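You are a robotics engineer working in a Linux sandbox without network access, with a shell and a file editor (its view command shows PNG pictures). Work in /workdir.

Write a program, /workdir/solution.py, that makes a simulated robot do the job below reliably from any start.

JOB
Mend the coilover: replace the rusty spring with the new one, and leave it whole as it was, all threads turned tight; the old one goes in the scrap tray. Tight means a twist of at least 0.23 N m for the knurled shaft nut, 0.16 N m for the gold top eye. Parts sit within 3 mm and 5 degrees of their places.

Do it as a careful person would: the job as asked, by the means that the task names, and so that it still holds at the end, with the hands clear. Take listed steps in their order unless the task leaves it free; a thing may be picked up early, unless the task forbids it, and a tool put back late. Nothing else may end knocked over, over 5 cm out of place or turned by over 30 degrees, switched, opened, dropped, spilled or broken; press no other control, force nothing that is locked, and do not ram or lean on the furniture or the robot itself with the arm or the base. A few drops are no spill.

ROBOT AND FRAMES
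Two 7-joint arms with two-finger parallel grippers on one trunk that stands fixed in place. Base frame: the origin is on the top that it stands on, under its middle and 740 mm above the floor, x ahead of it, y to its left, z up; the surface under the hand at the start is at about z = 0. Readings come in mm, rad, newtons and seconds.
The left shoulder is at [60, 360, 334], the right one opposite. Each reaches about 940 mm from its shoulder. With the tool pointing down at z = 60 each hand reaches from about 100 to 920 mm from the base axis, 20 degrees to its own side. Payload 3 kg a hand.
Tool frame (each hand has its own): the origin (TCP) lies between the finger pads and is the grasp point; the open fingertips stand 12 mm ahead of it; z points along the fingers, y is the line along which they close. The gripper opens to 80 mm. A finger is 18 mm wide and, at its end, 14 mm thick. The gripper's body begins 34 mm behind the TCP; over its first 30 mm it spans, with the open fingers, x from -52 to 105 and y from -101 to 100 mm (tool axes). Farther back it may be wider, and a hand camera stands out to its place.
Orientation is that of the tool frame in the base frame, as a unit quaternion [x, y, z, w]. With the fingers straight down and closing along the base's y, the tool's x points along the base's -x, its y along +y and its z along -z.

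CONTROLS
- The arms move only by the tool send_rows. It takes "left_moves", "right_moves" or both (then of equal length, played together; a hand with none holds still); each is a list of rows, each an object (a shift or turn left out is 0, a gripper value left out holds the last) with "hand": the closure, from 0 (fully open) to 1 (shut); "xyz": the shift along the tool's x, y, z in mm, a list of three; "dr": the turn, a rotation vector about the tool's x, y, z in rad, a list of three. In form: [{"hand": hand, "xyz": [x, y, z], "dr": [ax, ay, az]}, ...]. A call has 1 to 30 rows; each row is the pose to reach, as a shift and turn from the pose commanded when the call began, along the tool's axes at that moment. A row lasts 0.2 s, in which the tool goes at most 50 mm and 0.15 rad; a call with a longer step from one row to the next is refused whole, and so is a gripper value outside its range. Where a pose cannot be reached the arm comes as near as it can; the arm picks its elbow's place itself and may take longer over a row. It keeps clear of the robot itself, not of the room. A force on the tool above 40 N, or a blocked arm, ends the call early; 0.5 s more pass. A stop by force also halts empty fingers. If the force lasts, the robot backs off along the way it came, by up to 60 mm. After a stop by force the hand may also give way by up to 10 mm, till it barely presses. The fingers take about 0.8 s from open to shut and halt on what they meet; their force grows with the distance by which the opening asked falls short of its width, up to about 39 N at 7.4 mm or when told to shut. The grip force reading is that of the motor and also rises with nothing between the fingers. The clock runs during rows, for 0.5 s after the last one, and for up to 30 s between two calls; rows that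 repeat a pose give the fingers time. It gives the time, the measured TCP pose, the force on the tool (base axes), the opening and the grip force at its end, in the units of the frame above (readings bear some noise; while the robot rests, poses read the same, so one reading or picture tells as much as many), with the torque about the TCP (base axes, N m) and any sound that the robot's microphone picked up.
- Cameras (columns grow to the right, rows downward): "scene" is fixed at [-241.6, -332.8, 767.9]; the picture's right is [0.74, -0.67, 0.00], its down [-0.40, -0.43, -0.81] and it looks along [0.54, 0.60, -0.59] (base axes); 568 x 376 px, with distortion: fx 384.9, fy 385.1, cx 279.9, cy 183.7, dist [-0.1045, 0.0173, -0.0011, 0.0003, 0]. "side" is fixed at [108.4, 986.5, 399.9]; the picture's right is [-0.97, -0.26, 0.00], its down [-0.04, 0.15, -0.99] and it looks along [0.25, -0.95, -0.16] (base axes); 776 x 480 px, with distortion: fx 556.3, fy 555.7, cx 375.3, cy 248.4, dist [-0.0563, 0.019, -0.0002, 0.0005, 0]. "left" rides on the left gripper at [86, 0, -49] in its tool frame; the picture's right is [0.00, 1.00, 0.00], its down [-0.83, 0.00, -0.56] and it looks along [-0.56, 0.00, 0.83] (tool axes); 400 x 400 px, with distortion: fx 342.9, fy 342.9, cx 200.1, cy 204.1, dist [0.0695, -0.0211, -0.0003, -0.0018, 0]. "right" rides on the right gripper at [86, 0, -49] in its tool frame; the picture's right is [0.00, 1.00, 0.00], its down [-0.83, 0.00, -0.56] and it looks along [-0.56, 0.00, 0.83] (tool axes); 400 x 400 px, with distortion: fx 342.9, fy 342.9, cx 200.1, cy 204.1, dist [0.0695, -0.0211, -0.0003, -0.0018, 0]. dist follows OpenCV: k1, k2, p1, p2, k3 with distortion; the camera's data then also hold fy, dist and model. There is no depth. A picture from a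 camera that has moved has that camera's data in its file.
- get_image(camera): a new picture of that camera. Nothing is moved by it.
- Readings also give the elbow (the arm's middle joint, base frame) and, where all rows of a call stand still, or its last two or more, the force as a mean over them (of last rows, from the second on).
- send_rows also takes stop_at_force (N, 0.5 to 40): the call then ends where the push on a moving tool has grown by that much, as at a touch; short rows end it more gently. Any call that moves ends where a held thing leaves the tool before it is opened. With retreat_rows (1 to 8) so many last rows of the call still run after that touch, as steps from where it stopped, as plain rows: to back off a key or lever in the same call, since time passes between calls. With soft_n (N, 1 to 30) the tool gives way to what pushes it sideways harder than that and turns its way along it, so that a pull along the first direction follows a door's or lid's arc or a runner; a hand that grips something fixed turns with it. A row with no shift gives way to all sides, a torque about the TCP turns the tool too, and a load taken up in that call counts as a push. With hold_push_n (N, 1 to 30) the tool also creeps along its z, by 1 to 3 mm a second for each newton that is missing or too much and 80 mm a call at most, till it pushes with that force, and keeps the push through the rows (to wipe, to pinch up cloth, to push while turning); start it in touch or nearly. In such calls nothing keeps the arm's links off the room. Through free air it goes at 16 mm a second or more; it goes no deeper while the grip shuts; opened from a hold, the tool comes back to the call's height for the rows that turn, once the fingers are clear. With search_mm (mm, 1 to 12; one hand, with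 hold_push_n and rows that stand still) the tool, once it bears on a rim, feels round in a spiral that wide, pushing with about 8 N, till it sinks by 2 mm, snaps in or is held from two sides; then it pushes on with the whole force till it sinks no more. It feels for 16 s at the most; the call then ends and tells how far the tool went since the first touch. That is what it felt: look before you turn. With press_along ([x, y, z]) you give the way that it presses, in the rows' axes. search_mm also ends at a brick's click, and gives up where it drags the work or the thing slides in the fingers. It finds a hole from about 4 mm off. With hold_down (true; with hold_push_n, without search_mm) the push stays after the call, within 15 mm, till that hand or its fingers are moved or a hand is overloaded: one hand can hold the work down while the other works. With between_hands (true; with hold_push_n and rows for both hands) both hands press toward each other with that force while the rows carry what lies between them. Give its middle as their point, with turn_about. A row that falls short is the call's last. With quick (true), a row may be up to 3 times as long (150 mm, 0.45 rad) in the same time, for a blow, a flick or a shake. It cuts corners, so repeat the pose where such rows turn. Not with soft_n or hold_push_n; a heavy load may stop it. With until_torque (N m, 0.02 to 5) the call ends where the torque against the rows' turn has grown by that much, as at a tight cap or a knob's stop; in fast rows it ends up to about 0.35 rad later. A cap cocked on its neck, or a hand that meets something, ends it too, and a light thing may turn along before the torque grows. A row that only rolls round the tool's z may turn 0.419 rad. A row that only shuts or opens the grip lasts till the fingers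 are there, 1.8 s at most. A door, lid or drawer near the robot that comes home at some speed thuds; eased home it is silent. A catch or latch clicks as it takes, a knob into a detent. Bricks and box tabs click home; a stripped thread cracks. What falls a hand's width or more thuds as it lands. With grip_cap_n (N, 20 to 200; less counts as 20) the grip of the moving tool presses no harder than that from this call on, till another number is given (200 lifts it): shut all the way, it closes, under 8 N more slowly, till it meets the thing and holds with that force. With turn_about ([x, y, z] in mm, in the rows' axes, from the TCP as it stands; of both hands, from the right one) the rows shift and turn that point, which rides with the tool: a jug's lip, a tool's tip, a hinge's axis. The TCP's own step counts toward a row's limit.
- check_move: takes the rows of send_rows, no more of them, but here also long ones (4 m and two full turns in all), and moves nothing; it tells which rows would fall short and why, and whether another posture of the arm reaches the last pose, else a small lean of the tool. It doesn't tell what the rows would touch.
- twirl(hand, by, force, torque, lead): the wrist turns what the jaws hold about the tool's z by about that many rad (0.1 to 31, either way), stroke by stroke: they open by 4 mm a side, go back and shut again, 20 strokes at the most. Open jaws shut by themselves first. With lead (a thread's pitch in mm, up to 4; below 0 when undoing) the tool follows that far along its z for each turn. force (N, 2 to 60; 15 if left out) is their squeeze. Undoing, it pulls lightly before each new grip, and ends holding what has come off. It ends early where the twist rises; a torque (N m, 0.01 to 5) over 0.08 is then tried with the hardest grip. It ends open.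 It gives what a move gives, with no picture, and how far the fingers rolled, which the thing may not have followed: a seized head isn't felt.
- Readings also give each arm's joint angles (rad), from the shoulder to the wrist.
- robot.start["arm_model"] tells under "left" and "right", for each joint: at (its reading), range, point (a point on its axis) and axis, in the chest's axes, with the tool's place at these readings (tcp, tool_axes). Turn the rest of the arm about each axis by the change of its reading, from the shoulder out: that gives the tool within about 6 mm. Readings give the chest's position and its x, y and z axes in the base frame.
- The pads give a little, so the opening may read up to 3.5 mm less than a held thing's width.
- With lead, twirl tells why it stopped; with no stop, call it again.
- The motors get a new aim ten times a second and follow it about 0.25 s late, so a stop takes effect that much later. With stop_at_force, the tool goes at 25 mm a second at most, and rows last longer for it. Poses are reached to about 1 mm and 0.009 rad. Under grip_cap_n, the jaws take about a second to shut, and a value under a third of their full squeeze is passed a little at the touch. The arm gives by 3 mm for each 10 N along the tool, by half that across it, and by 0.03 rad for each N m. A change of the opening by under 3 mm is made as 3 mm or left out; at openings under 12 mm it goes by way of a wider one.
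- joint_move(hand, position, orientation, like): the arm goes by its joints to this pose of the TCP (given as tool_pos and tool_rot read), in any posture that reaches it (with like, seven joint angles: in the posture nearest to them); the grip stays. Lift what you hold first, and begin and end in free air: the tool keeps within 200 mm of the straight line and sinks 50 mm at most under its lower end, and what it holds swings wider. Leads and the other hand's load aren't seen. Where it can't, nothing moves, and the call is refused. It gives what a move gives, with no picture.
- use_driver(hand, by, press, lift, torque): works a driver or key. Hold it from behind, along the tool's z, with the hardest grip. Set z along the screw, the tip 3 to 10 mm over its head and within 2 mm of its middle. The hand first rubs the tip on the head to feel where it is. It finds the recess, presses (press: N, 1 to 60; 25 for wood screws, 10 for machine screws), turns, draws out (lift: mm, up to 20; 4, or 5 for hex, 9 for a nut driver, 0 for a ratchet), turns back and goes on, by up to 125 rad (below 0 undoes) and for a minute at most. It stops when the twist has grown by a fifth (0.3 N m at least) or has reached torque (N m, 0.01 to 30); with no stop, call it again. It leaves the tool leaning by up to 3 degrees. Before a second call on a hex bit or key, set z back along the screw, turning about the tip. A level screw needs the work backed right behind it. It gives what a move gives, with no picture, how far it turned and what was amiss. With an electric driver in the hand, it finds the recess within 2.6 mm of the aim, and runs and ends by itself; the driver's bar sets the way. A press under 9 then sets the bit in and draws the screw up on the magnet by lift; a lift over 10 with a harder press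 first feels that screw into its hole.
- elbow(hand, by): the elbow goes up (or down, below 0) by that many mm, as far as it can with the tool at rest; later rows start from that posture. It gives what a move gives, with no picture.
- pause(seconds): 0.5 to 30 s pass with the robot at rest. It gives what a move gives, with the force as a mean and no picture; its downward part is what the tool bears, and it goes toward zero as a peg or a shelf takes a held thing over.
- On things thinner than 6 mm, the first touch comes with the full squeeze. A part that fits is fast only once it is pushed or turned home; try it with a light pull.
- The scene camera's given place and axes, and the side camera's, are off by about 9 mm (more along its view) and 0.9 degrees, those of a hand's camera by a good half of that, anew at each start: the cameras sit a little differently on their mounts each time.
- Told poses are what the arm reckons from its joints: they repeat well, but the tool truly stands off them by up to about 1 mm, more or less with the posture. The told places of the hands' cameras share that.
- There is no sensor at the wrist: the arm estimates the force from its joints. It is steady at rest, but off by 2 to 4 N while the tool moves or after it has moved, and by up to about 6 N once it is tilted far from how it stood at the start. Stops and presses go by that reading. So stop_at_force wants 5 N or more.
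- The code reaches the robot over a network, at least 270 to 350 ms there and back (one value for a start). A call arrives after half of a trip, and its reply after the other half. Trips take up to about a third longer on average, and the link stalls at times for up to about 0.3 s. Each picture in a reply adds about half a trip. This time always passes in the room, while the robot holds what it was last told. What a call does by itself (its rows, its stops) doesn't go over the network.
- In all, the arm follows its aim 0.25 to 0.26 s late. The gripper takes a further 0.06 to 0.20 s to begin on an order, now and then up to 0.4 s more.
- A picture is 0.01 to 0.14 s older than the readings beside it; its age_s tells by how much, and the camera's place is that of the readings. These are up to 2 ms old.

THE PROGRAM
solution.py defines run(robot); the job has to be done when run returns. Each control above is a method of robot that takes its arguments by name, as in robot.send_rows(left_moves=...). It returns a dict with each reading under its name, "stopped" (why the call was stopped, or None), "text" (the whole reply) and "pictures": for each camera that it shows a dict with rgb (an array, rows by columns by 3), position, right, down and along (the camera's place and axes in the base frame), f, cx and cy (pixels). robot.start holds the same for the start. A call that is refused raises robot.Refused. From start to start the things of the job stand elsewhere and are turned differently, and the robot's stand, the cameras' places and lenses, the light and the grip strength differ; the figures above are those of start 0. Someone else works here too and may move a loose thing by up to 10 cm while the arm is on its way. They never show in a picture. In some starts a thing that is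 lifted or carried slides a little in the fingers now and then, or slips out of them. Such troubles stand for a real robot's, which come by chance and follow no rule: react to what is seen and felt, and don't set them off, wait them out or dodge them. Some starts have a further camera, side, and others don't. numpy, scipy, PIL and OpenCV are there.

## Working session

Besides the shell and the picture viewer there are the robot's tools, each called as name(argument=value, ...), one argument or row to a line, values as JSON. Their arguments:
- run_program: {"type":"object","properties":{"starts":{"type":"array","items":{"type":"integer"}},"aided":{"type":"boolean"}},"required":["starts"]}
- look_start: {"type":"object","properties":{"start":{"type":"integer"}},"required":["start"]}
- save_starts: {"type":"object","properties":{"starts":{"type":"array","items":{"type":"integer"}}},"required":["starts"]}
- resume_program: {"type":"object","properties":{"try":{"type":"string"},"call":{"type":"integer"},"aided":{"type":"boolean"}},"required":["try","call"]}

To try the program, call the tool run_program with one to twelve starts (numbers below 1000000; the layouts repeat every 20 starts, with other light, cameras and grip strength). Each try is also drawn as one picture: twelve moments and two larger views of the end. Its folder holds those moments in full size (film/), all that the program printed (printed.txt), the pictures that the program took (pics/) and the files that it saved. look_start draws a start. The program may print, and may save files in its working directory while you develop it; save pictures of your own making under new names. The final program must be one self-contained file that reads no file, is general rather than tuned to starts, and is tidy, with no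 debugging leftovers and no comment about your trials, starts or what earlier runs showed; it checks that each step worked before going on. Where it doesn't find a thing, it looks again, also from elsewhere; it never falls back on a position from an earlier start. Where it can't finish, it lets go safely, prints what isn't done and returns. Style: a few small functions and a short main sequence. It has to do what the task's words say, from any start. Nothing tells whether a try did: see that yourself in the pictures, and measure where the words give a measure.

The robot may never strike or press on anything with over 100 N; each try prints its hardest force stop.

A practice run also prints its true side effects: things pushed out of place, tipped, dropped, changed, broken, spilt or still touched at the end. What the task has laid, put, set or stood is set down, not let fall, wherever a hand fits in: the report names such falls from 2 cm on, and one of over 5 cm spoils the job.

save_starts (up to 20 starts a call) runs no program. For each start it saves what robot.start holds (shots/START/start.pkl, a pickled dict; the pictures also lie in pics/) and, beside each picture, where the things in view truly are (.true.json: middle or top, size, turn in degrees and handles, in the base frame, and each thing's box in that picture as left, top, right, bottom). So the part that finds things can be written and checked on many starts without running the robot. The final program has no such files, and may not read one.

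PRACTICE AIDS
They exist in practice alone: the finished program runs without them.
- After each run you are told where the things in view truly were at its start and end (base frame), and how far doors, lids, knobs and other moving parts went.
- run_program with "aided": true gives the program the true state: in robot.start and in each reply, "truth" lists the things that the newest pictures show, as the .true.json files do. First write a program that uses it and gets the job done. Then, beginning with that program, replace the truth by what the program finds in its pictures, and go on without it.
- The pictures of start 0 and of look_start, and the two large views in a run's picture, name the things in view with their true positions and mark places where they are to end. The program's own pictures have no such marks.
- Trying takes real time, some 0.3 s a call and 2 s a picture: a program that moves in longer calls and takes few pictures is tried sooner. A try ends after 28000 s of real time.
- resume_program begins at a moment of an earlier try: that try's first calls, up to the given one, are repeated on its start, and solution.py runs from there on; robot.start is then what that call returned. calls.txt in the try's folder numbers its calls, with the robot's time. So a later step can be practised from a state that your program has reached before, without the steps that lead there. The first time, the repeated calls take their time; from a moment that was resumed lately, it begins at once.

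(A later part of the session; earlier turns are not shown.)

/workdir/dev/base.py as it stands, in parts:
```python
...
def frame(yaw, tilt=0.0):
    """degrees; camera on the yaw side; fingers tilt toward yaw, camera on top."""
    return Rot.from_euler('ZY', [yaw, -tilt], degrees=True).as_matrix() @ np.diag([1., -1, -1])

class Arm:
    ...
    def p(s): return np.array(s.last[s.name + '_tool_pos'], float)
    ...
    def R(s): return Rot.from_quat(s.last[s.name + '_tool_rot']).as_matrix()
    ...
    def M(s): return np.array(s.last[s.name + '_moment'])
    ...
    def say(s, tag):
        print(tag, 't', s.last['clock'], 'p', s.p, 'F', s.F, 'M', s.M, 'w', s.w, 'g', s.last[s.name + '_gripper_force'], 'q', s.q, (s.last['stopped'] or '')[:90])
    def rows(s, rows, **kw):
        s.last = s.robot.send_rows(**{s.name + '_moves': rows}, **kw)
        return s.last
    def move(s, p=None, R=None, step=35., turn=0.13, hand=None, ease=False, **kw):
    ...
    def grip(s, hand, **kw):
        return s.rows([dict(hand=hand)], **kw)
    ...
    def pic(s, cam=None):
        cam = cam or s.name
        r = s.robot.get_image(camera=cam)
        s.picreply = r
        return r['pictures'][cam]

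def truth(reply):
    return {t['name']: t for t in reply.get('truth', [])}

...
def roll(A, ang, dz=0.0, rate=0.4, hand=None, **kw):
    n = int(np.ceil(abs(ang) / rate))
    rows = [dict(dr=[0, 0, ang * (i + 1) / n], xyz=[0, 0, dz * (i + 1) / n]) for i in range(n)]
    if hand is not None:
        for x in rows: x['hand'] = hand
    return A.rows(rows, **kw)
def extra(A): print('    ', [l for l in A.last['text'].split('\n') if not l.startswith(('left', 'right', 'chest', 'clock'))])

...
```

View /workdir/m.png

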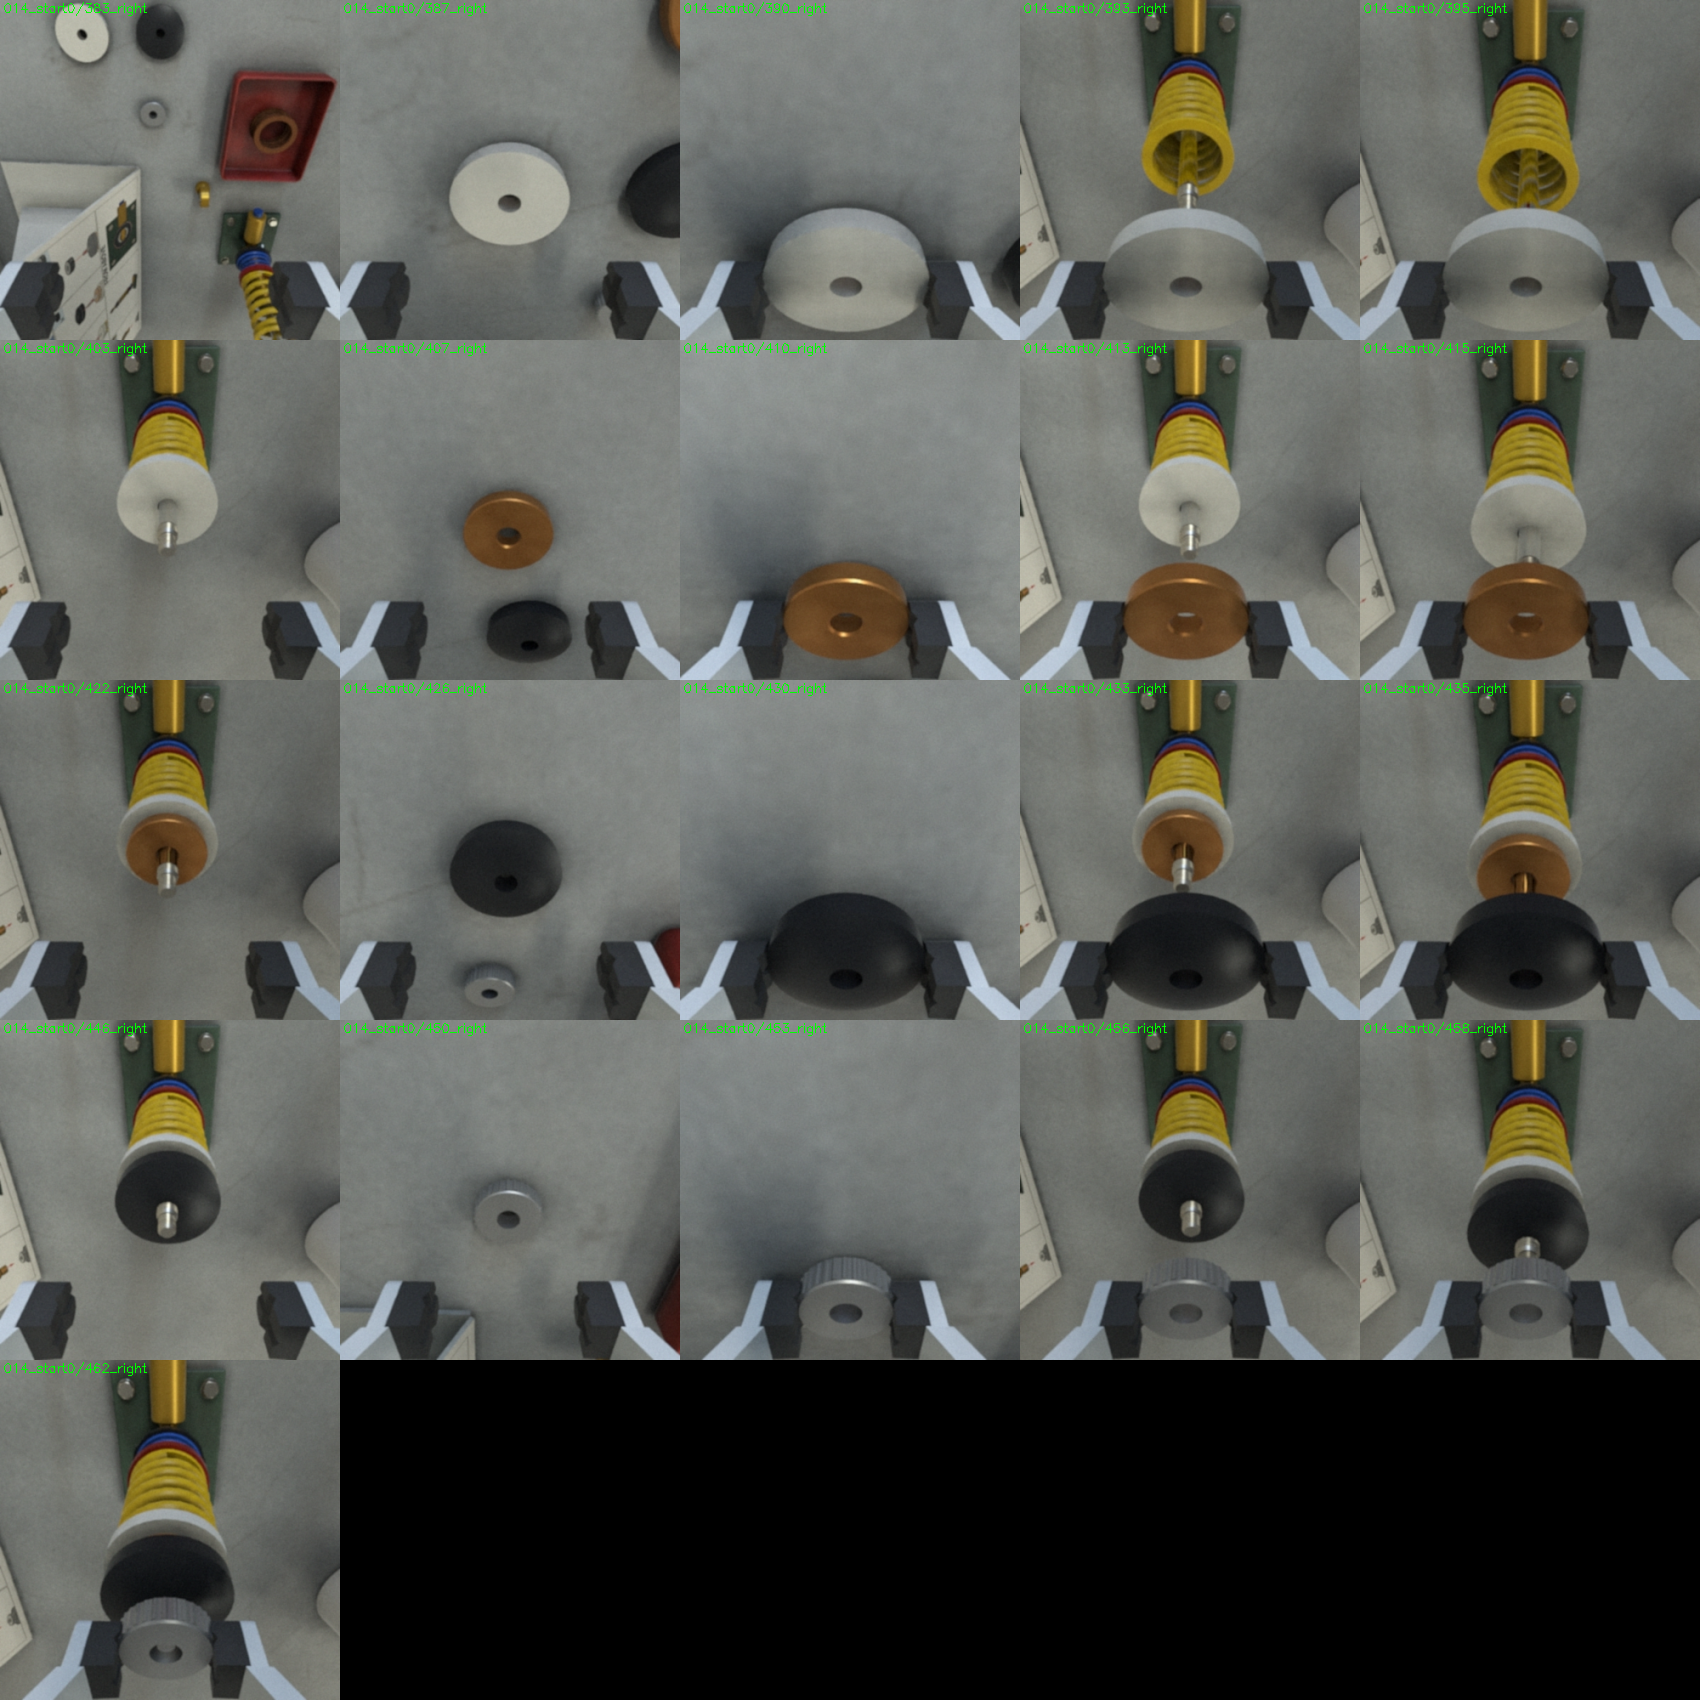

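```bash
cd /workdir
cat > dev/e13.py <<'E'
def run(robot):
    c = np.array([318., 170, 0]); R = frame(270)
    A = Arm(robot, 'right'); A.rows([dict()]); A.say('start')
    def st(tag):
        A.say(tag); T = truth(A.last).get('knurled shaft nut'); print('      ', T and (T['centre'], T['yaw'], T['tilt']), A.last.get('sound', ''))
    A.pic()
    lead = 1.5 / (2 * np.pi)
    # yaw 270 -> roll + turns clockwise seen from above
    roll(A, 1.9, dz=1.9 * lead); st('first')
    A.move(A.p + [0, 0, 2.5]); st('pull'); A.move(A.p - [0, 0, 2.5]); st('back')
    for k in range(14):
        A.grip(0.5); roll(A, -3.6); A.move(np.r_[c[:2], A.p[2]]); A.grip(1); st('regrip')
        roll(A, 3.6, dz=3.6 * lead, rate=0.25, until_torque=0.2); st('stroke %d' % k)
        if A.last['stopped']: extra(A); break
    A.rows([dict()] * 3); st('rest')
E
cat dev/base.py dev/e13.py > solution.py
```

```text
(no output)
```

resume_program(
  try="runs/014_start0",
  call=411,
  aided=true,
)

```text
start 0: the program ran to its end; ended at 838 s after 11 calls; force stops 0; side effects: co nut is still touched; picture: runs/015_start0/film.png
truly, at the start (base frame, mm): new spring middle [198.0, 177.0, 13.0], turned 117.0 degrees; red spring coupler middle [318.0, 170.0, 80.0], turned -90.0 degrees; yellow main spring middle [318.0, 170.0, 124.0], turned -90.0 degrees; white spring seat middle [318.0, 170.0, 166.0], turned -90.0 degrees; bronze thrust washer middle [318.0, 170.0, 176.0], turned -90.0 degrees; black top perch middle [318.0, 170.0, 186.0], turned -90.0 degrees; knurled shaft nut middle [318.0, 170.0, 197.0], turned -90.0 degrees; gold top eye middle [318.0, 170.0, 223.0], turned -90.0 degrees; rusty spring middle [318.0, 170.0, 63.0], turned -90.0 degrees; scrap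 top [322.0, -40.0, 4.0], turned -92.0 degrees
truly, at the end (base frame, mm): new spring middle [318.0, 170.0, 63.0], turned 115.0 degrees; red spring coupler middle [318.0, 170.0, 80.0], turned -92.0 degrees; yellow main spring middle [318.0, 171.0, 124.0], turned -89.0 degrees; white spring seat middle [318.0, 170.0, 166.0], turned -90.0 degrees; bronze thrust washer middle [319.0, 170.0, 176.0], turned -90.0 degrees; black top perch middle [318.0, 170.0, 186.0], turned -90.0 degrees; knurled shaft nut middle [318.0, 170.0, 205.0], turned -92.0 degrees; gold top eye middle [400.0, 60.0, 20.0], turned -90.0 degrees; rusty spring middle [319.0, -41.0, 17.0], turned -96.0 degrees; scrap top [322.0, -40.0, 4.0], turned -92.0 degrees; scrap tray middle [322.0, -40.0, 14.0], turned -92.0 degrees; leaflet middle [598.0, 228.0, 133.0], turned -93.0 degrees
```

```bash
cd /workdir && cut -c1-400 runs/015_start0/log.txt | sed 's/ q \[[^]]*\]//'; tail -12 runs/015_start0/calls.txt
```

```text
start t 822.3 p [318.1 170.4 214.3] F [-0.3 -0.1  1.1] M [-0.24 -0.43  0.07] w 29.0 g 38.8 
first t 824.5 p [318.5 169.9 213.9] F [ 1.  -1.3  1.3] M [-0.1  -0.02 -0.14] w 29.0 g 39.2 
       ([318.0, 170.0, 205.0], -19.0, 0) 
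pull t 825.5 p [318.5 169.9 213.9] F [ 1.5  0.3 -3.8] M [-0.06 -0.05 -0.09] w 29.0 g 39.1 
       ([318.0, 170.0, 205.0], -19.0, 0) 
back t 826.5 p [318.5 169.9 213.9] F [ 0.6 -1.6  0.4] M [-0.09 -0.05 -0.1 ] w 29.0 g 38.8 
       ([318.0, 170.0, 205.0], -19.0, 0) 
regrip t 833.4 p [317.6 169.8 213.4] F [ 0.2 -3.3 -1. ] M [-0.1   0.02 -0.1 ] w 29.7 g 39.2 
       ([318.0, 170.0, 205.0], -19.0, 0) 
stroke 0 t 836.3 p [317.8 170.2 213.2] F [-0.7 -2.2 -0.3] M [ 0.03 -0.19 -0.08] w 29.7 g 38.9 stopped in row 7 (right hand): the torque grew by the amount asked; the commanded pose is 
       ([318.0, 170.0, 205.0], -92.0, 0) 
     ['stopped in row 7 (right hand): the torque grew by the amount asked; the commanded pose is now the measured one']
rest t 837.7 p [317.8 170.2 213.2] F [-0.4 -1.9 -0.4] M [ 0.05 -0.18 -0.12] w 29.7 g 39.0 
       ([318.0, 170.0, 205.0], -92.0, 0) 
411 821.2 s get_image
412 822.3 s send_rows
413 822.6 s get_image
414 824.5 s send_rows
415 825.5 s send_rows
416 826.5 s send_rows
417 827.7 s send_rows
418 831.0 s send_rows
419 832.0 s send_rows
420 833.4 s send_rows
421 836.3 s send_rows
422 837.7 s send_rows
```

```bash
cd /workdir && cat > dev/e14.py <<'E'
def run(robot):
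    c = np.array([318., 170, 0])
    A = Arm(robot, 'right'); A.rows([dict()]); A.pic()
    def st(tag):
        T = truth(A.last).get('knurled shaft nut')
        print(tag, 'z', A.p[2], 'yaw %.1f' % np.degrees(np.arctan2(A.R[1, 0], A.R[0, 0])), 'F', A.F, 'Mz', A.M[2], 'w', A.w, T and (T['centre'][2], T['yaw']), (A.last['stopped'] or '')[:60], A.last.get('sound', ''))
    lead = 1.5 / (2 * np.pi)
    A.grip(0.5); roll(A, -1.3); A.move(np.r_[c[:2], A.p[2]], frame(270 + 103)); A.grip(1); st('regrip')
    for k in range(8):
        roll(A, 3.6, dz=3.6 * lead, rate=0.3); st('stroke %d' % k)
        A.grip(0.5); roll(A, -3.6); A.move(np.r_[c[:2], A.p[2]], frame(270 + 103)); A.grip(1); st('regrip')
    print('MARK', A.last['clock'])
    for k in range(3):
        for j in range(18):
            roll(A, 0.2, dz=0.2 * lead); st('  step')
        A.grip(0.5); roll(A, -3.6); A.move(np.r_[c[:2], A.p[2]], frame(270 + 103)); A.grip(1); st('regrip')
E
cat dev/base.py dev/e14.py > solution.py
```

```text
(no output)
```

resume_program(
  try="runs/015_start0",
  call=422,
  aided=true,
)

```text
start 0: the program ran to its end; ended at 992 s after 112 calls; force stops 0; side effects: co nut is still touched; picture: runs/016_start0/film.png
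truly, at the start (base frame, mm): new spring middle [198.0, 177.0, 13.0], turned 117.0 degrees; red spring coupler middle [318.0, 170.0, 80.0], turned -90.0 degrees; yellow main spring middle [318.0, 170.0, 124.0], turned -90.0 degrees; white spring seat middle [318.0, 170.0, 166.0], turned -90.0 degrees; bronze thrust washer middle [318.0, 170.0, 176.0], turned -90.0 degrees; black top perch middle [318.0, 170.0, 186.0], turned -90.0 degrees; knurled shaft nut middle [318.0, 170.0, 197.0], turned -90.0 degrees; gold top eye middle [318.0, 170.0, 223.0], turned -90.0 degrees; rusty spring middle [318.0, 170.0, 63.0], turned -90.0 degrees; scrap top [322.0, -40.0, 4.0], turned -92.0 degrees
truly, at the end (base frame, mm): new spring middle [318.0, 170.0, 63.0], turned 114.0 degrees; red spring coupler middle [318.0, 170.0, 80.0], turned -93.0 degrees; yellow main spring middle [318.0, 171.0, 124.0], turned -90.0 degrees; white spring seat middle [318.0, 170.0, 166.0], turned -93.0 degrees; bronze thrust washer middle [319.0, 170.0, 176.0], turned -93.0 degrees; black top perch middle [318.0, 170.0, 186.0], turned -95.0 degrees; knurled shaft nut middle [318.0, 170.0, 197.0], turned 79.0 degrees; gold top eye middle [400.0, 60.0, 20.0], turned -90.0 degrees; rusty spring middle [319.0, -41.0, 17.0], turned -96.0 degrees; scrap top [322.0, -40.0, 4.0], turned -92.0 degrees; scrap tray middle [322.0, -40.0, 14.0], turned -92.0 degrees; leaflet middle [598.0, 228.0, 133.0], turned -93.0 degrees
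```

```bash
cd /workdir && cut -c1-200 runs/016_start0/log.txt
```

```text
regrip z 212.8 yaw 12.5 F [-0.9 -1.8 -0.8] Mz -0.18 w 29.4 (205.0, -92.0)  
stroke 0 z 212.1 yaw 165.9 F [ 1.5 -0.7  0.1] Mz -0.15 w 29.0 (204.0, 60.0)  
regrip z 212.2 yaw 12.7 F [-1.1 -1.3  0.9] Mz -0.09 w 30.1 (204.0, 60.0)  
stroke 1 z 211.3 yaw 166.3 F [ 0.8 -3.4  1.3] Mz -0.04 w 30.1 (203.0, -146.0)  
regrip z 210.7 yaw 12.7 F [-0.1 -2.6  0.5] Mz -0.15 w 30.1 (203.0, -147.0)  
stroke 2 z 209.7 yaw 166.0 F [-0.1 -0.4  0. ] Mz -0.07 w 30.1 (203.0, 7.0)  
regrip z 209.8 yaw 12.6 F [-0.3 -2.6  0.5] Mz -0.11 w 29.4 (203.0, 8.0)  
stroke 3 z 209.1 yaw 166.3 F [-3.4 -3.9  1. ] Mz -0.14 w 29.0 (202.0, 164.0)  
regrip z 209.4 yaw 12.9 F [-1.4  0.3 -0.5] Mz 0.01 w 29.7 (202.0, 164.0)  
stroke 4 z 208.6 yaw 166.3 F [ 0.1  0.3 -0.5] Mz -0.22 w 29.7 (201.0, -43.0)  
regrip z 208.6 yaw 12.6 F [-1.6 -2.1  0.5] Mz 0.14 w 30.1 (201.0, -43.0)  
stroke 5 z 207.8 yaw 166.4 F [-2.  -1.2  0.2] Mz -0.25 w 30.1 (200.0, 111.0)  
regrip z 207.6 yaw 12.7 F [0.1 2.3 0.1] Mz -0.01 w 29.7 (200.0, 111.0)  
stroke 6 z 206.7 yaw 166.6 F [-1.1  0.1 -0.9] Mz -0.08 w 29.7 (199.0, -95.0)  
regrip z 206.8 yaw 12.9 F [-1.  -0.2  0.4] Mz -0.1 w 29.0 (199.0, -95.0)  
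stroke 7 z 206.0 yaw 166.2 F [-2.5 -1.1 -0.7] Mz -0.1 w 29.0 (198.0, 59.0)  
regrip z 206.1 yaw 12.6 F [-0.2 -1.5  0.5] Mz -0.08 w 29.7 (198.0, 58.0)  
MARK 919.0
  step z 206.0 yaw 1.3 F [ 0.6 -2.   0.5] Mz -0.13 w 29.7 (198.0, 47.0)  
  step z 205.9 yaw -10.2 F [ 0.1 -3.9  0.4] Mz -0.03 w 29.7 (198.0, 35.0)  
  step z 205.8 yaw -21.6 F [ 1.2 -3.8  1.4] Mz -0.08 w 29.7 (198.0, 24.0)  
  step z 205.8 yaw -32.9 F [ 1.5 -3.5  1.2] Mz -0.11 w 29.7 (198.0, 13.0)  
  step z 205.7 yaw -44.5 F [ 0.6 -3.3  0.6] Mz -0.06 w 29.7 (198.0, 1.0)  
  step z 205.7 yaw -56.1 F [ 1.2 -2.4  1.3] Mz 0.06 w 29.7 (198.0, -10.0)  
  step z 205.6 yaw -67.6 F [ 0.3 -2.5 -0.2] Mz 0.06 w 29.7 (198.0, -22.0)  
  step z 205.6 yaw -79.1 F [ 0.6 -2.5  0.6] Mz -0.01 w 29.7 (198.0, -34.0)  
  step z 205.5 yaw -90.3 F [ 2.  -3.6 -0.2] Mz -0.12 w 29.7 (198.0, -45.0)  
  step z 205.5 yaw -101.8 F [ 2.  -3.2 -0.1] Mz -0.07 w 29.7 (198.0, -56.0)  
  step z 205.4 yaw -113.5 F [ 1.3 -1.9  1.1] Mz -0.02 w 29.7 (198.0, -68.0)  
  step z 205.4 yaw -124.7 F [ 1.4 -1.8  0.8] Mz 0.02 w 29.7 (198.0, -79.0)  
  step z 205.4 yaw -136.6 F [0.8 1.2 0.8] Mz -0.16 w 29.7 (198.0, -91.0)  
  step z 205.3 yaw -147.6 F [ 0.5  0.4 -0.2] Mz -0.07 w 29.7 (198.0, -102.0)  
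  step z 205.3 yaw -159.1 F [ 0.3 -0.4 -0.5] Mz 0.0 w 29.7 (198.0, -114.0)  
  step z 205.2 yaw -170.5 F [-0.1 -0.3  0.3] Mz -0.04 w 29.7 (197.0, -125.0)  
  step z 205.2 yaw 177.9 F [-0.4 -0.5  0.1] Mz -0.04 w 29.7 (197.0, -137.0)  
  step z 205.2 yaw 166.6 F [ 0.1 -0.4  0.5] Mz -0.1 w 29.7 (197.0, -148.0)  
regrip z 205.7 yaw 12.9 F [-1.2 -1.4 -0.9] Mz -0.2 w 30.1 (197.0, -148.0)  
  step z 205.6 yaw 1.3 F [ 0.2 -0.9  0.5] Mz -0.07 w 30.1 (197.0, -160.0)  
  step z 205.6 yaw -10.0 F [-1.2  0.   0.5] Mz -0.28 w 30.1 (197.0, -171.0)  
  step z 205.5 yaw -21.6 F [-0.6  0.   0. ] Mz -0.25 w 30.1 (197.0, 177.0)  
  step z 205.5 yaw -33.0 F [-0.6  0.2  0.1] Mz -0.19 w 30.1 (197.0, 166.0)  
  step z 205.4 yaw -44.3 F [-0.5 -0.4 -0.3] Mz -0.25 w 30.1 (197.0, 155.0)  
  step z 205.4 yaw -55.8 F [-1.2  0.8 -0.9] Mz -0.07 w 30.1 (197.0, 143.0)  
  step z 205.3 yaw -67.3 F [-0.4  2.5 -0.3] Mz -0.14 w 30.1 (197.0, 132.0)  
  step z 205.3 yaw -78.7 F [ 0.   1.3 -0.1] Mz -0.03 w 30.1 (197.0, 120.0)  
  step z 205.2 yaw -89.9 F [-1.5 -0.1  0.3] Mz -0.06 w 30.1 (197.0, 109.0)  
  step z 205.2 yaw -101.4 F [-0.7  0.7 -0.4] Mz 0.15 w 30.1 (197.0, 98.0)  
  step z 205.4 yaw -112.8 F [-0.5 -1.5 -0.7] Mz 0.21 w 29.7 (197.0, 95.0)  
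  step z 205.4 yaw -124.1 F [-0.7  0.  -0.8] Mz -0.01 w 29.0 (197.0, 92.0)  
  step z 205.4 yaw -135.1 F [-0.3 -0.6 -0.4] Mz 0.67 w 29.0 (197.0, 83.0)  
  step z 205.4 yaw -146.9 F [-0.1 -0.7  1.1] Mz 0.21 w 30.1 (197.0, 83.0)  
  step z 205.4 yaw -158.8 F [-0.3  0.6  0.7] Mz 0.01 w 30.1 (197.0, 83.0)  
  step z 205.4 yaw -170.0 F [ 0.7 -3.3  0.6] Mz 0.36 w 29.0 (197.0, 83.0)  
  step z 205.3 yaw 178.9 F [ 1.6 -2.1 -0.1] Mz 0.46 w 30.1 (197.0, 82.0)  
  step z 205.3 yaw 166.6 F [ 1.  -1.1  0.1] Mz 0.15 w 30.1 (197.0, 82.0)  
regrip z 206.1 yaw 11.9 F [-1.   0.  -1.1] Mz 0.05 w 29.0 (197.0, 82.0)  
  step z 206.0 yaw 1.8 F [ 0.3 -0.8 -0.4] Mz 0.47 w 29.7 (197.0, 82.0)  
  step z 206.1 yaw -10.2 F [-1.2 -2.6  0.9] Mz 0.12 w 30.1 (197.0, 82.0)  
  step z 206.1 yaw -22.0 F [-0.9 -4.9  0.6] Mz 0.01 w 29.4 (197.0, 82.0)  
  step z 206.0 yaw -32.4 F [ 2.4 -2.4  1.1] Mz 0.35 w 29.4 (197.0, 81.0)  
  step z 205.9 yaw -44.3 F [-3.1 -5.1  3. ] Mz 0.21 w 30.1 (197.0, 81.0)  
  step z 205.7 yaw -56.2 F [-2.2 -0.8 -0.3] Mz 0.03 w 29.7 (197.0, 81.0)  
  step z 205.6 yaw -66.7 F [-2.8 -3.3  0.7] Mz 0.57 w 29.4 (197.0, 81.0)  
  step z 205.5 yaw -78.9 F [-1.6  0.9  0.6] Mz 0.12 w 30.1 (197.0, 81.0)  
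  step z 205.6 yaw -90.8 F [-1.6  0.3 -0.2] Mz 0.0 w 29.7 (197.0, 81.0)  
  step z 205.6 yaw -101.4 F [ 0.3 -0.7 -1.1] Mz 0.42 w 29.0 (197.0, 80.0)  
  step z 205.6 yaw -113.3 F [ 0.3  0.4 -0.7] Mz 0.4 w 30.1 (197.0, 80.0)  
  step z 205.4 yaw -125.0 F [-0.4  0.1  0.2] Mz 0.11 w 30.1 (197.0, 80.0)  
  step z 205.5 yaw -136.1 F [-0.3 -1.2  0. ] Mz 0.03 w 29.0 (197.0, 80.0)  
  step z 205.4 yaw -147.2 F [ 0.2 -2.3  0. ] Mz 0.26 w 30.1 (197.0, 80.0)  
  step z 205.4 yaw -159.4 F [ 2.4 -0.3 -0.2] Mz 0.0 w 30.1 (197.0, 80.0)  
  step z 205.4 yaw -170.9 F [ 2.4 -3.5 -0.9] Mz 0.07 w 29.0 (197.0, 80.0)  
  step z 205.7 yaw 178.3 F [ 2.3 -2.5 -0.2] Mz 0.31 w 29.7 (197.0, 79.0)  
  step z 205.7 yaw 166.4 F [ 0.5 -3.3 -0.3] Mz 0.23 w 30.1 (197.0, 79.0)  
regrip z 206.1 yaw 12.7 F [-0.6  2.7 -0.6] Mz -0.08 w 29.4 (197.0, 79.0)  
```

```bash
cd /workdir && grep -n " 919.0" runs/016_start0/calls.txt; tail -1 runs/016_start0/calls.txt
cat > dev/e15.py <<'E'
def run(robot):
    c = np.array([318., 170, 0]); s = np.array([400., 60, 0]); R = frame(270)
    A = Arm(robot, 'right'); A.rows([dict()])
    def st(tag):
        T = truth(A.last).get('gold top eye')
        print(tag, A.last['clock'], 'z', A.p[2], 'yaw %.1f' % np.degrees(np.arctan2(A.R[1, 0], A.R[0, 0])), 'F', A.F, 'Mz', A.M[2], 'w', A.w, T and (T['centre'], T['yaw'], T['tilt']), (A.last['stopped'] or '')[:60], A.last.get('sound', ''))
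    A.grip(0.5); A.move(c + [0, 0, 260]); A.move(c + [0, 0, 260], R); A.pic()
    A.move(s + [0, 0, 260], R); A.move(s + [0, 0, 80], R); A.pic(); A.move(s + [0, 0, 27.5], R, step=15); A.grip(1); st('grip'); A.pic()
    A.move(s + [0, 0, 260], R); A.move(c + [0, 0, 260], R); A.pic(); A.move(c + [0, 0, 242], R); A.pic()
    A.move(c + [0, 0, 228], R, step=1.5, stop_at_force=6); st('down'); A.pic()
    lead = 1.25 / (2 * np.pi)
    roll(A, np.pi / 2, dz=np.pi / 2 * lead); st('first')
    A.move(A.p + [0, 0, 2.5]); st('pull'); A.move(A.p - [0, 0, 2.5]); st('back')
    for k in range(6):
        A.grip(0.45); roll(A, -np.pi); A.move(np.r_[c[:2], A.p[2]], frame(0)); A.grip(1); st('regrip')
        roll(A, np.pi, dz=np.pi * lead, rate=0.3); st('stroke %d' % k)
    for k in range(2):
        A.grip(0.45); roll(A, -np.pi); A.move(np.r_[c[:2], A.p[2]], frame(0)); A.grip(1); st('regrip')
        for j in range(31):
            roll(A, np.pi / 31, dz=0.1 * lead); st('  step')
            if A.w > 17 or 'crack' in str(A.last.get('sound')): return
E
cat dev/base.py dev/e15.py > solution.py
```

```text
468:468 919.0 s send_rows
534 991.7 s send_rows
```

resume_program(
  try="runs/016_start0",
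  call=534,
  aided=true,
)

```text
start 0: the program ran to its end; ended at 1138 s after 109 calls; force stops 0; side effects: co eye is still touched; picture: runs/017_start0/film.png
truly, at the start (base frame, mm): new spring middle [198.0, 177.0, 13.0], turned 117.0 degrees; red spring coupler middle [318.0, 170.0, 80.0], turned -90.0 degrees; yellow main spring middle [318.0, 170.0, 124.0], turned -90.0 degrees; white spring seat middle [318.0, 170.0, 166.0], turned -90.0 degrees; bronze thrust washer middle [318.0, 170.0, 176.0], turned -90.0 degrees; black top perch middle [318.0, 170.0, 186.0], turned -90.0 degrees; knurled shaft nut middle [318.0, 170.0, 197.0], turned -90.0 degrees; gold top eye middle [318.0, 170.0, 223.0], turned -90.0 degrees; rusty spring middle [318.0, 170.0, 63.0], turned -90.0 degrees; scrap top [322.0, -40.0, 4.0], turned -92.0 degrees
truly, at the end (base frame, mm): new spring middle [318.0, 170.0, 63.0], turned 114.0 degrees; red spring coupler middle [318.0, 170.0, 80.0], turned -93.0 degrees; yellow main spring middle [318.0, 171.0, 124.0], turned -90.0 degrees; white spring seat middle [318.0, 170.0, 166.0], turned -93.0 degrees; bronze thrust washer middle [319.0, 170.0, 176.0], turned -93.0 degrees; black top perch middle [318.0, 170.0, 186.0], turned -95.0 degrees; knurled shaft nut middle [318.0, 170.0, 197.0], turned 79.0 degrees; gold top eye middle [318.0, 170.0, 223.0], turned -92.0 degrees; rusty spring middle [319.0, -41.0, 17.0], turned -96.0 degrees; scrap top [322.0, -40.0, 4.0], turned -92.0 degrees; scrap tray middle [322.0, -40.0, 14.0], turned -92.0 degrees; leaflet middle [598.0, 228.0, 133.0], turned -93.0 degrees
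```

```bash
cd /workdir && cut -c1-200 runs/017_start0/log.txt
```

```text
grip 1006.0 z 27.9 yaw -90.0 F [-0.1 -0.7  0.7] Mz 0.0 w 13.6 ([401.0, 60.0, 20.0], -90.0, 0)  
down 1014.5 z 236.2 yaw -89.6 F [1.  0.6 1.9] Mz -0.07 w 13.6 ([318.0, 170.0, 228.0], -90.0, 0) stopped in row 8 (right hand): the force on the tool changed 
first 1016.8 z 235.9 yaw -179.3 F [-0.3 -0.5  1. ] Mz -0.01 w 13.6 ([318.0, 170.0, 228.0], -179.0, 0)  
pull 1017.7 z 235.9 yaw -179.7 F [ 0.7  2.1 -5.8] Mz -0.09 w 13.6 ([318.0, 170.0, 228.0], -180.0, 0)  
back 1018.8 z 235.9 yaw -179.7 F [-0.7 -0.9 -0.6] Mz -0.08 w 13.6 ([318.0, 170.0, 228.0], -180.0, 0)  
regrip 1024.9 z 235.6 yaw -0.5 F [-0.7 -1.5  0.2] Mz -0.03 w 13.6 ([318.0, 170.0, 228.0], -180.0, 0)  
stroke 0 1027.9 z 235.0 yaw 179.0 F [ 3.1 -1.9  0.1] Mz -0.15 w 13.6 ([318.0, 170.0, 227.0], -1.0, 0)  
regrip 1034.6 z 235.5 yaw -0.1 F [-1.4 -3.1 -0.6] Mz -0.15 w 13.6 ([318.0, 170.0, 227.0], -1.0, 0)  
stroke 1 1037.5 z 234.6 yaw 179.5 F [ 1.4 -2.8 -1. ] Mz -0.17 w 13.6 ([318.0, 170.0, 226.0], 179.0, 0)  
regrip 1043.7 z 234.8 yaw -0.6 F [-1.5 -1.2  1. ] Mz -0.01 w 13.6 ([318.0, 170.0, 226.0], 179.0, 0)  
stroke 2 1046.7 z 234.0 yaw 179.2 F [ 0.8 -1.4  0.3] Mz -0.08 w 13.6 ([318.0, 170.0, 226.0], -1.0, 0)  
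regrip 1053.7 z 234.1 yaw -0.2 F [-0.1 -0.3 -0.3] Mz -0.12 w 13.6 ([318.0, 170.0, 226.0], 0.0, 0)  
stroke 3 1056.7 z 233.2 yaw 179.5 F [-0.8  0.3  0.1] Mz -0.12 w 13.6 ([318.0, 170.0, 225.0], 179.0, 0)  
regrip 1063.4 z 233.4 yaw -0.8 F [0.4 0.9 0.9] Mz 0.01 w 13.6 ([318.0, 170.0, 225.0], 179.0, 0)  
stroke 4 1066.6 z 232.9 yaw 179.4 F [-1.   0.4 -0.4] Mz -0.08 w 13.6 ([318.0, 170.0, 225.0], 0.0, 0)  
regrip 1072.7 z 233.0 yaw -0.2 F [ 0.2 -2.2 -0.3] Mz 0.04 w 13.6 ([318.0, 170.0, 225.0], 0.0, 0)  
stroke 5 1075.7 z 232.3 yaw 179.7 F [ 0.9 -3.3  0.4] Mz -0.01 w 13.6 ([318.0, 170.0, 224.0], 180.0, 0)  
regrip 1081.6 z 232.0 yaw -0.8 F [-0.6 -3.2  0. ] Mz -0.2 w 13.6 ([318.0, 170.0, 224.0], 179.0, 0)  
  step 1082.6 z 232.0 yaw -6.1 F [ 0.4 -2.   0.8] Mz -0.09 w 13.6 ([318.0, 170.0, 224.0], 174.0, 0)  
  step 1083.6 z 232.0 yaw -12.4 F [ 0.6 -2.8 -0.7] Mz -0.01 w 13.6 ([318.0, 170.0, 224.0], 168.0, 0)  
  step 1084.6 z 232.0 yaw -17.9 F [ 1.  -1.5  0.5] Mz -0.16 w 13.6 ([318.0, 170.0, 224.0], 162.0, 0)  
  step 1085.6 z 232.0 yaw -24.0 F [ 1.9 -2.2  0.7] Mz -0.2 w 13.6 ([318.0, 170.0, 224.0], 156.0, 0)  
  step 1086.6 z 231.9 yaw -29.8 F [ 1.8 -2.4  0.9] Mz -0.29 w 13.6 ([318.0, 170.0, 224.0], 150.0, 0)  
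  step 1087.6 z 231.9 yaw -35.6 F [ 0.3 -2.   0.8] Mz -0.05 w 13.6 ([318.0, 170.0, 224.0], 145.0, 0)  
  step 1088.5 z 231.9 yaw -41.0 F [ 0.9 -2.   0.8] Mz -0.13 w 13.6 ([318.0, 170.0, 224.0], 139.0, 0)  
  step 1089.5 z 231.9 yaw -46.9 F [-0.6 -6.7  1.8] Mz -0.02 w 13.6 ([318.0, 170.0, 224.0], 133.0, 0)  
  step 1090.5 z 231.9 yaw -52.8 F [-1.7 -6.7  1.5] Mz -0.05 w 13.6 ([318.0, 170.0, 224.0], 127.0, 0)  
  step 1091.5 z 231.8 yaw -58.8 F [-0.3 -6.8  1.6] Mz -0.01 w 13.6 ([318.0, 170.0, 224.0], 121.0, 0)  
  step 1092.5 z 231.8 yaw -64.7 F [-0.9 -6.9  2.3] Mz -0.04 w 13.6 ([318.0, 170.0, 224.0], 115.0, 0)  
  step 1093.6 z 231.8 yaw -70.5 F [-1.9 -5.8  1.9] Mz -0.12 w 13.6 ([318.0, 170.0, 224.0], 110.0, 0)  
  step 1094.6 z 231.8 yaw -76.4 F [ 0.  -6.2  0.9] Mz -0.06 w 13.6 ([318.0, 170.0, 224.0], 104.0, 0)  
  step 1095.6 z 231.8 yaw -82.0 F [ 0.6 -5.5  1.5] Mz -0.05 w 13.6 ([318.0, 170.0, 224.0], 98.0, 0)  
  step 1096.5 z 231.7 yaw -87.8 F [-2.1 -5.8  1.3] Mz -0.1 w 13.6 ([318.0, 170.0, 224.0], 92.0, 0)  
  step 1097.5 z 231.7 yaw -93.5 F [-0.3 -6.9  1.6] Mz -0.28 w 13.6 ([318.0, 170.0, 224.0], 87.0, 0)  
  step 1098.5 z 231.7 yaw -99.5 F [-0.3 -5.2 -0.3] Mz 0.03 w 13.6 ([318.0, 170.0, 224.0], 81.0, 0)  
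  step 1099.5 z 231.7 yaw -105.1 F [-0.8 -4.8  0.7] Mz 0.09 w 13.6 ([318.0, 170.0, 224.0], 75.0, 0)  
  step 1100.6 z 231.7 yaw -111.2 F [ 0.5 -5.   0.6] Mz -0.17 w 13.6 ([318.0, 170.0, 224.0], 69.0, 0)  
  step 1101.7 z 231.6 yaw -117.0 F [-0.3 -5.4 -1. ] Mz 0.04 w 13.6 ([318.0, 170.0, 224.0], 63.0, 0)  
  step 1102.7 z 231.6 yaw -122.5 F [-0.8 -4.7  0.2] Mz -0.01 w 13.6 ([318.0, 170.0, 224.0], 58.0, 0)  
  step 1103.6 z 231.7 yaw -128.2 F [-1.6 -2.2  0.5] Mz 0.01 w 13.6 ([318.0, 170.0, 224.0], 52.0, 0)  
  step 1104.6 z 231.7 yaw -134.1 F [-0.8 -3.3  1. ] Mz -0.02 w 13.6 ([318.0, 170.0, 223.0], 46.0, 0)  
  step 1105.6 z 231.7 yaw -139.8 F [-2.2 -2.1  1. ] Mz -0.11 w 13.6 ([318.0, 170.0, 223.0], 40.0, 0)  
  step 1106.6 z 231.6 yaw -145.6 F [-2.1 -2.8  0.8] Mz -0.18 w 13.6 ([318.0, 170.0, 223.0], 35.0, 0)  
  step 1107.6 z 231.6 yaw -151.4 F [-1.7 -4.   0.3] Mz -0.04 w 13.6 ([318.0, 170.0, 223.0], 29.0, 0)  
  step 1108.6 z 231.6 yaw -157.3 F [-2.  -2.4 -0.9] Mz -0.1 w 13.6 ([318.0, 170.0, 223.0], 23.0, 0)  
  step 1109.6 z 231.6 yaw -163.3 F [-2.5 -3.1 -0.7] Mz -0.02 w 13.6 ([318.0, 170.0, 223.0], 17.0, 0)  
  step 1110.6 z 231.6 yaw -169.0 F [-2.1 -3.3 -0.9] Mz 0.0 w 13.6 ([318.0, 170.0, 223.0], 11.0, 0)  
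  step 1111.6 z 231.5 yaw -174.8 F [-3.1 -2.6 -0.5] Mz -0.13 w 13.6 ([318.0, 170.0, 223.0], 5.0, 0)  
  step 1112.5 z 231.5 yaw 179.4 F [-3.  -4.1 -0.7] Mz -0.15 w 13.6 ([318.0, 170.0, 223.0], 0.0, 0)  
regrip 1119.2 z 231.9 yaw -0.3 F [-0.5 -2.8  1.7] Mz -0.18 w 13.6 ([318.0, 170.0, 223.0], 0.0, 0)  
  step 1120.2 z 231.9 yaw -6.1 F [0.2 0.7 0.5] Mz -0.16 w 13.6 ([318.0, 170.0, 223.0], -6.0, 0)  
  step 1121.2 z 231.8 yaw -11.8 F [ 0.  -0.5 -0.2] Mz -0.1 w 13.6 ([318.0, 170.0, 223.0], -12.0, 0)  
  step 1122.2 z 231.8 yaw -17.6 F [ 0.5  0.8 -0.8] Mz -0.05 w 13.6 ([318.0, 170.0, 223.0], -18.0, 0)  
  step 1123.1 z 231.8 yaw -23.3 F [ 0.8 -1.1 -0.3] Mz 0.12 w 13.6 ([318.0, 170.0, 223.0], -23.0, 0)  
  step 1124.1 z 231.8 yaw -29.1 F [0.6 0.  0. ] Mz -0.12 w 13.6 ([318.0, 170.0, 223.0], -29.0, 0)  
  step 1125.3 z 231.8 yaw -35.0 F [-0.2  0.9  0.2] Mz -0.13 w 13.6 ([318.0, 170.0, 223.0], -35.0, 0)  
  step 1126.3 z 231.7 yaw -40.9 F [0.3 0.1 0.5] Mz -0.1 w 13.6 ([318.0, 170.0, 223.0], -41.0, 0)  
  step 1127.3 z 231.7 yaw -46.7 F [-0.1  0.3 -0.7] Mz -0.06 w 13.6 ([318.0, 170.0, 223.0], -47.0, 0)  
  step 1128.2 z 231.7 yaw -52.7 F [ 0.3  1.1 -0.2] Mz -0.15 w 13.6 ([318.0, 170.0, 223.0], -53.0, 0)  
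  step 1129.2 z 231.7 yaw -58.5 F [0.1 0.1 0.3] Mz -0.11 w 13.6 ([318.0, 170.0, 223.0], -59.0, 0)  
  step 1130.2 z 231.7 yaw -64.1 F [-0.8 -2.   0.2] Mz -0.11 w 13.6 ([318.0, 170.0, 223.0], -64.0, 0)  
  step 1131.2 z 231.7 yaw -69.9 F [-0.7 -0.4 -0.3] Mz 0.0 w 13.6 ([318.0, 170.0, 223.0], -70.0, 0)  
  step 1132.2 z 231.6 yaw -75.5 F [ 0.7 -0.4  0.4] Mz 0.04 w 13.6 ([318.0, 170.0, 223.0], -75.0, 0)  
  step 1133.2 z 231.6 yaw -81.2 F [-1.  -0.6  0.2] Mz 0.02 w 13.6 ([318.0, 170.0, 223.0], -81.0, 0)  
  step 1134.2 z 231.6 yaw -87.0 F [-1.   0.   0.6] Mz 0.15 w 13.6 ([318.0, 170.0, 223.0], -87.0, 0)  
  step 1135.2 z 231.6 yaw -92.6 F [ 0.  -0.6  1. ] Mz 0.12 w 13.6 ([318.0, 170.0, 223.0], -92.0, 0)  
  step 1136.2 z 231.6 yaw -98.0 F [-0.3 -0.8  1.3] Mz 0.38 w 14.3 ([318.0, 170.0, 223.0], -92.0, 0)  
  step 1137.1 z 231.7 yaw -103.3 F [-1.7 -0.7 -0.2] Mz 0.58 w 15.4 ([318.0, 170.0, 223.0], -92.0, 0)  
  step 1138.1 z 231.7 yaw -108.8 F [ 0.4 -1.3  0. ] Mz 1.04 w 17.1 ([318.0, 170.0, 223.0], -92.0, 0)  
```

```bash
cd /workdir
cat > dev/e16.py <<'E'
def run(robot):
    A = Arm(robot, 'right'); A.rows([dict()]); A.pic()
    def st(tag):
        T = truth(A.last).get('knurled shaft nut')
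        print(tag, A.last['clock'], 'z', A.p[2], 'yaw %.1f' % np.degrees(np.arctan2(A.R[1, 0], A.R[0, 0])), 'F', A.F, 'Mz', A.M[2], 'w', A.w, T and (T['centre'][2], T['yaw']), (A.last['stopped'] or '')[:160], A.last.get('sound', ''))
    for tq in (0.25, 0.25, 0.35, 0.5, 1.0):
        A.last = robot.twirl(hand='right', by=10, force=20, torque=tq, lead=1.5); st('twirl %.2f' % tq); extra(A)
E
cat dev/base.py dev/e16.py > solution.py
```

```text
(no output)
```

resume_program(
  try="runs/016_start0",
  call=468,
  aided=true,
)

```text
start 0: the program ran to its end; ended at 1049 s after 7 calls; force stops 0; side effects: none; picture: runs/018_start0/film.png
truly, at the start (base frame, mm): new spring middle [198.0, 177.0, 13.0], turned 117.0 degrees; red spring coupler middle [318.0, 170.0, 80.0], turned -90.0 degrees; yellow main spring middle [318.0, 170.0, 124.0], turned -90.0 degrees; white spring seat middle [318.0, 170.0, 166.0], turned -90.0 degrees; bronze thrust washer middle [318.0, 170.0, 176.0], turned -90.0 degrees; black top perch middle [318.0, 170.0, 186.0], turned -90.0 degrees; knurled shaft nut middle [318.0, 170.0, 197.0], turned -90.0 degrees; gold top eye middle [318.0, 170.0, 223.0], turned -90.0 degrees; rusty spring middle [318.0, 170.0, 63.0], turned -90.0 degrees; scrap top [322.0, -40.0, 4.0], turned -92.0 degrees
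truly, at the end (base frame, mm): new spring middle [318.0, 170.0, 63.0], turned 115.0 degrees; red spring coupler middle [318.0, 170.0, 80.0], turned -92.0 degrees; yellow main spring middle [318.0, 171.0, 124.0], turned -89.0 degrees; white spring seat middle [318.0, 170.0, 166.0], turned -92.0 degrees; bronze thrust washer middle [319.0, 170.0, 176.0], turned -92.0 degrees; black top perch middle [318.0, 170.0, 186.0], turned -93.0 degrees; knurled shaft nut middle [318.0, 170.0, 197.0], turned 61.0 degrees; gold top eye middle [400.0, 60.0, 20.0], turned -90.0 degrees; rusty spring middle [319.0, -41.0, 17.0], turned -96.0 degrees; scrap top [322.0, -40.0, 4.0], turned -92.0 degrees; scrap tray middle [322.0, -40.0, 14.0], turned -92.0 degrees; leaflet middle [598.0, 228.0, 133.0], turned -93.0 degrees
```

```bash
cd /workdir && cut -c1-420 runs/018_start0/log.txt
```

```text
twirl 0.25 948.0 z 205.2 yaw -72.0 F [-1.2 -0.7  0. ] Mz -0.26 w 46.5 (197.0, 97.0) the twist at the wrist rose to the torque asked for 
     ['fingers rolled: 5.411', 'strokes: 4', 'stopped: the twist at the wrist rose to the torque asked for']
twirl 0.25 960.9 z 205.0 yaw -85.9 F [-0.3  0.1 -0.1] Mz -0.11 w 47.2 (197.0, 94.0) the twist at the wrist rose to the torque asked for 
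     ['fingers rolled: 0.192', 'strokes: 2', 'stopped: the twist at the wrist rose to the torque asked for']
twirl 0.35 973.9 z 204.8 yaw -89.5 F [-1.8 -0.1  0.6] Mz -0.19 w 45.1 (197.0, 91.0) the twist at the wrist rose to the torque asked for 
     ['fingers rolled: 0.035', 'strokes: 2', 'stopped: the twist at the wrist rose to the torque asked for']
twirl 0.50 1021.9 z 204.4 yaw -122.1 F [-0.8 -0.3 -0.4] Mz -0.16 w 45.8 (197.0, 87.0)  
     ['fingers rolled: 10.001', 'strokes: 5']
twirl 1.00 1049.3 z 203.9 yaw -92.3 F [-1.1  0.1 -0.1] Mz -0.18 w 46.9 (197.0, 61.0) it turns too hard, or the strokes slip, at about 0.40 N m 
     ['fingers rolled: 2.251', 'strokes: 4', 'stopped: it turns too hard, or the strokes slip, at about 0.40 N m']
```

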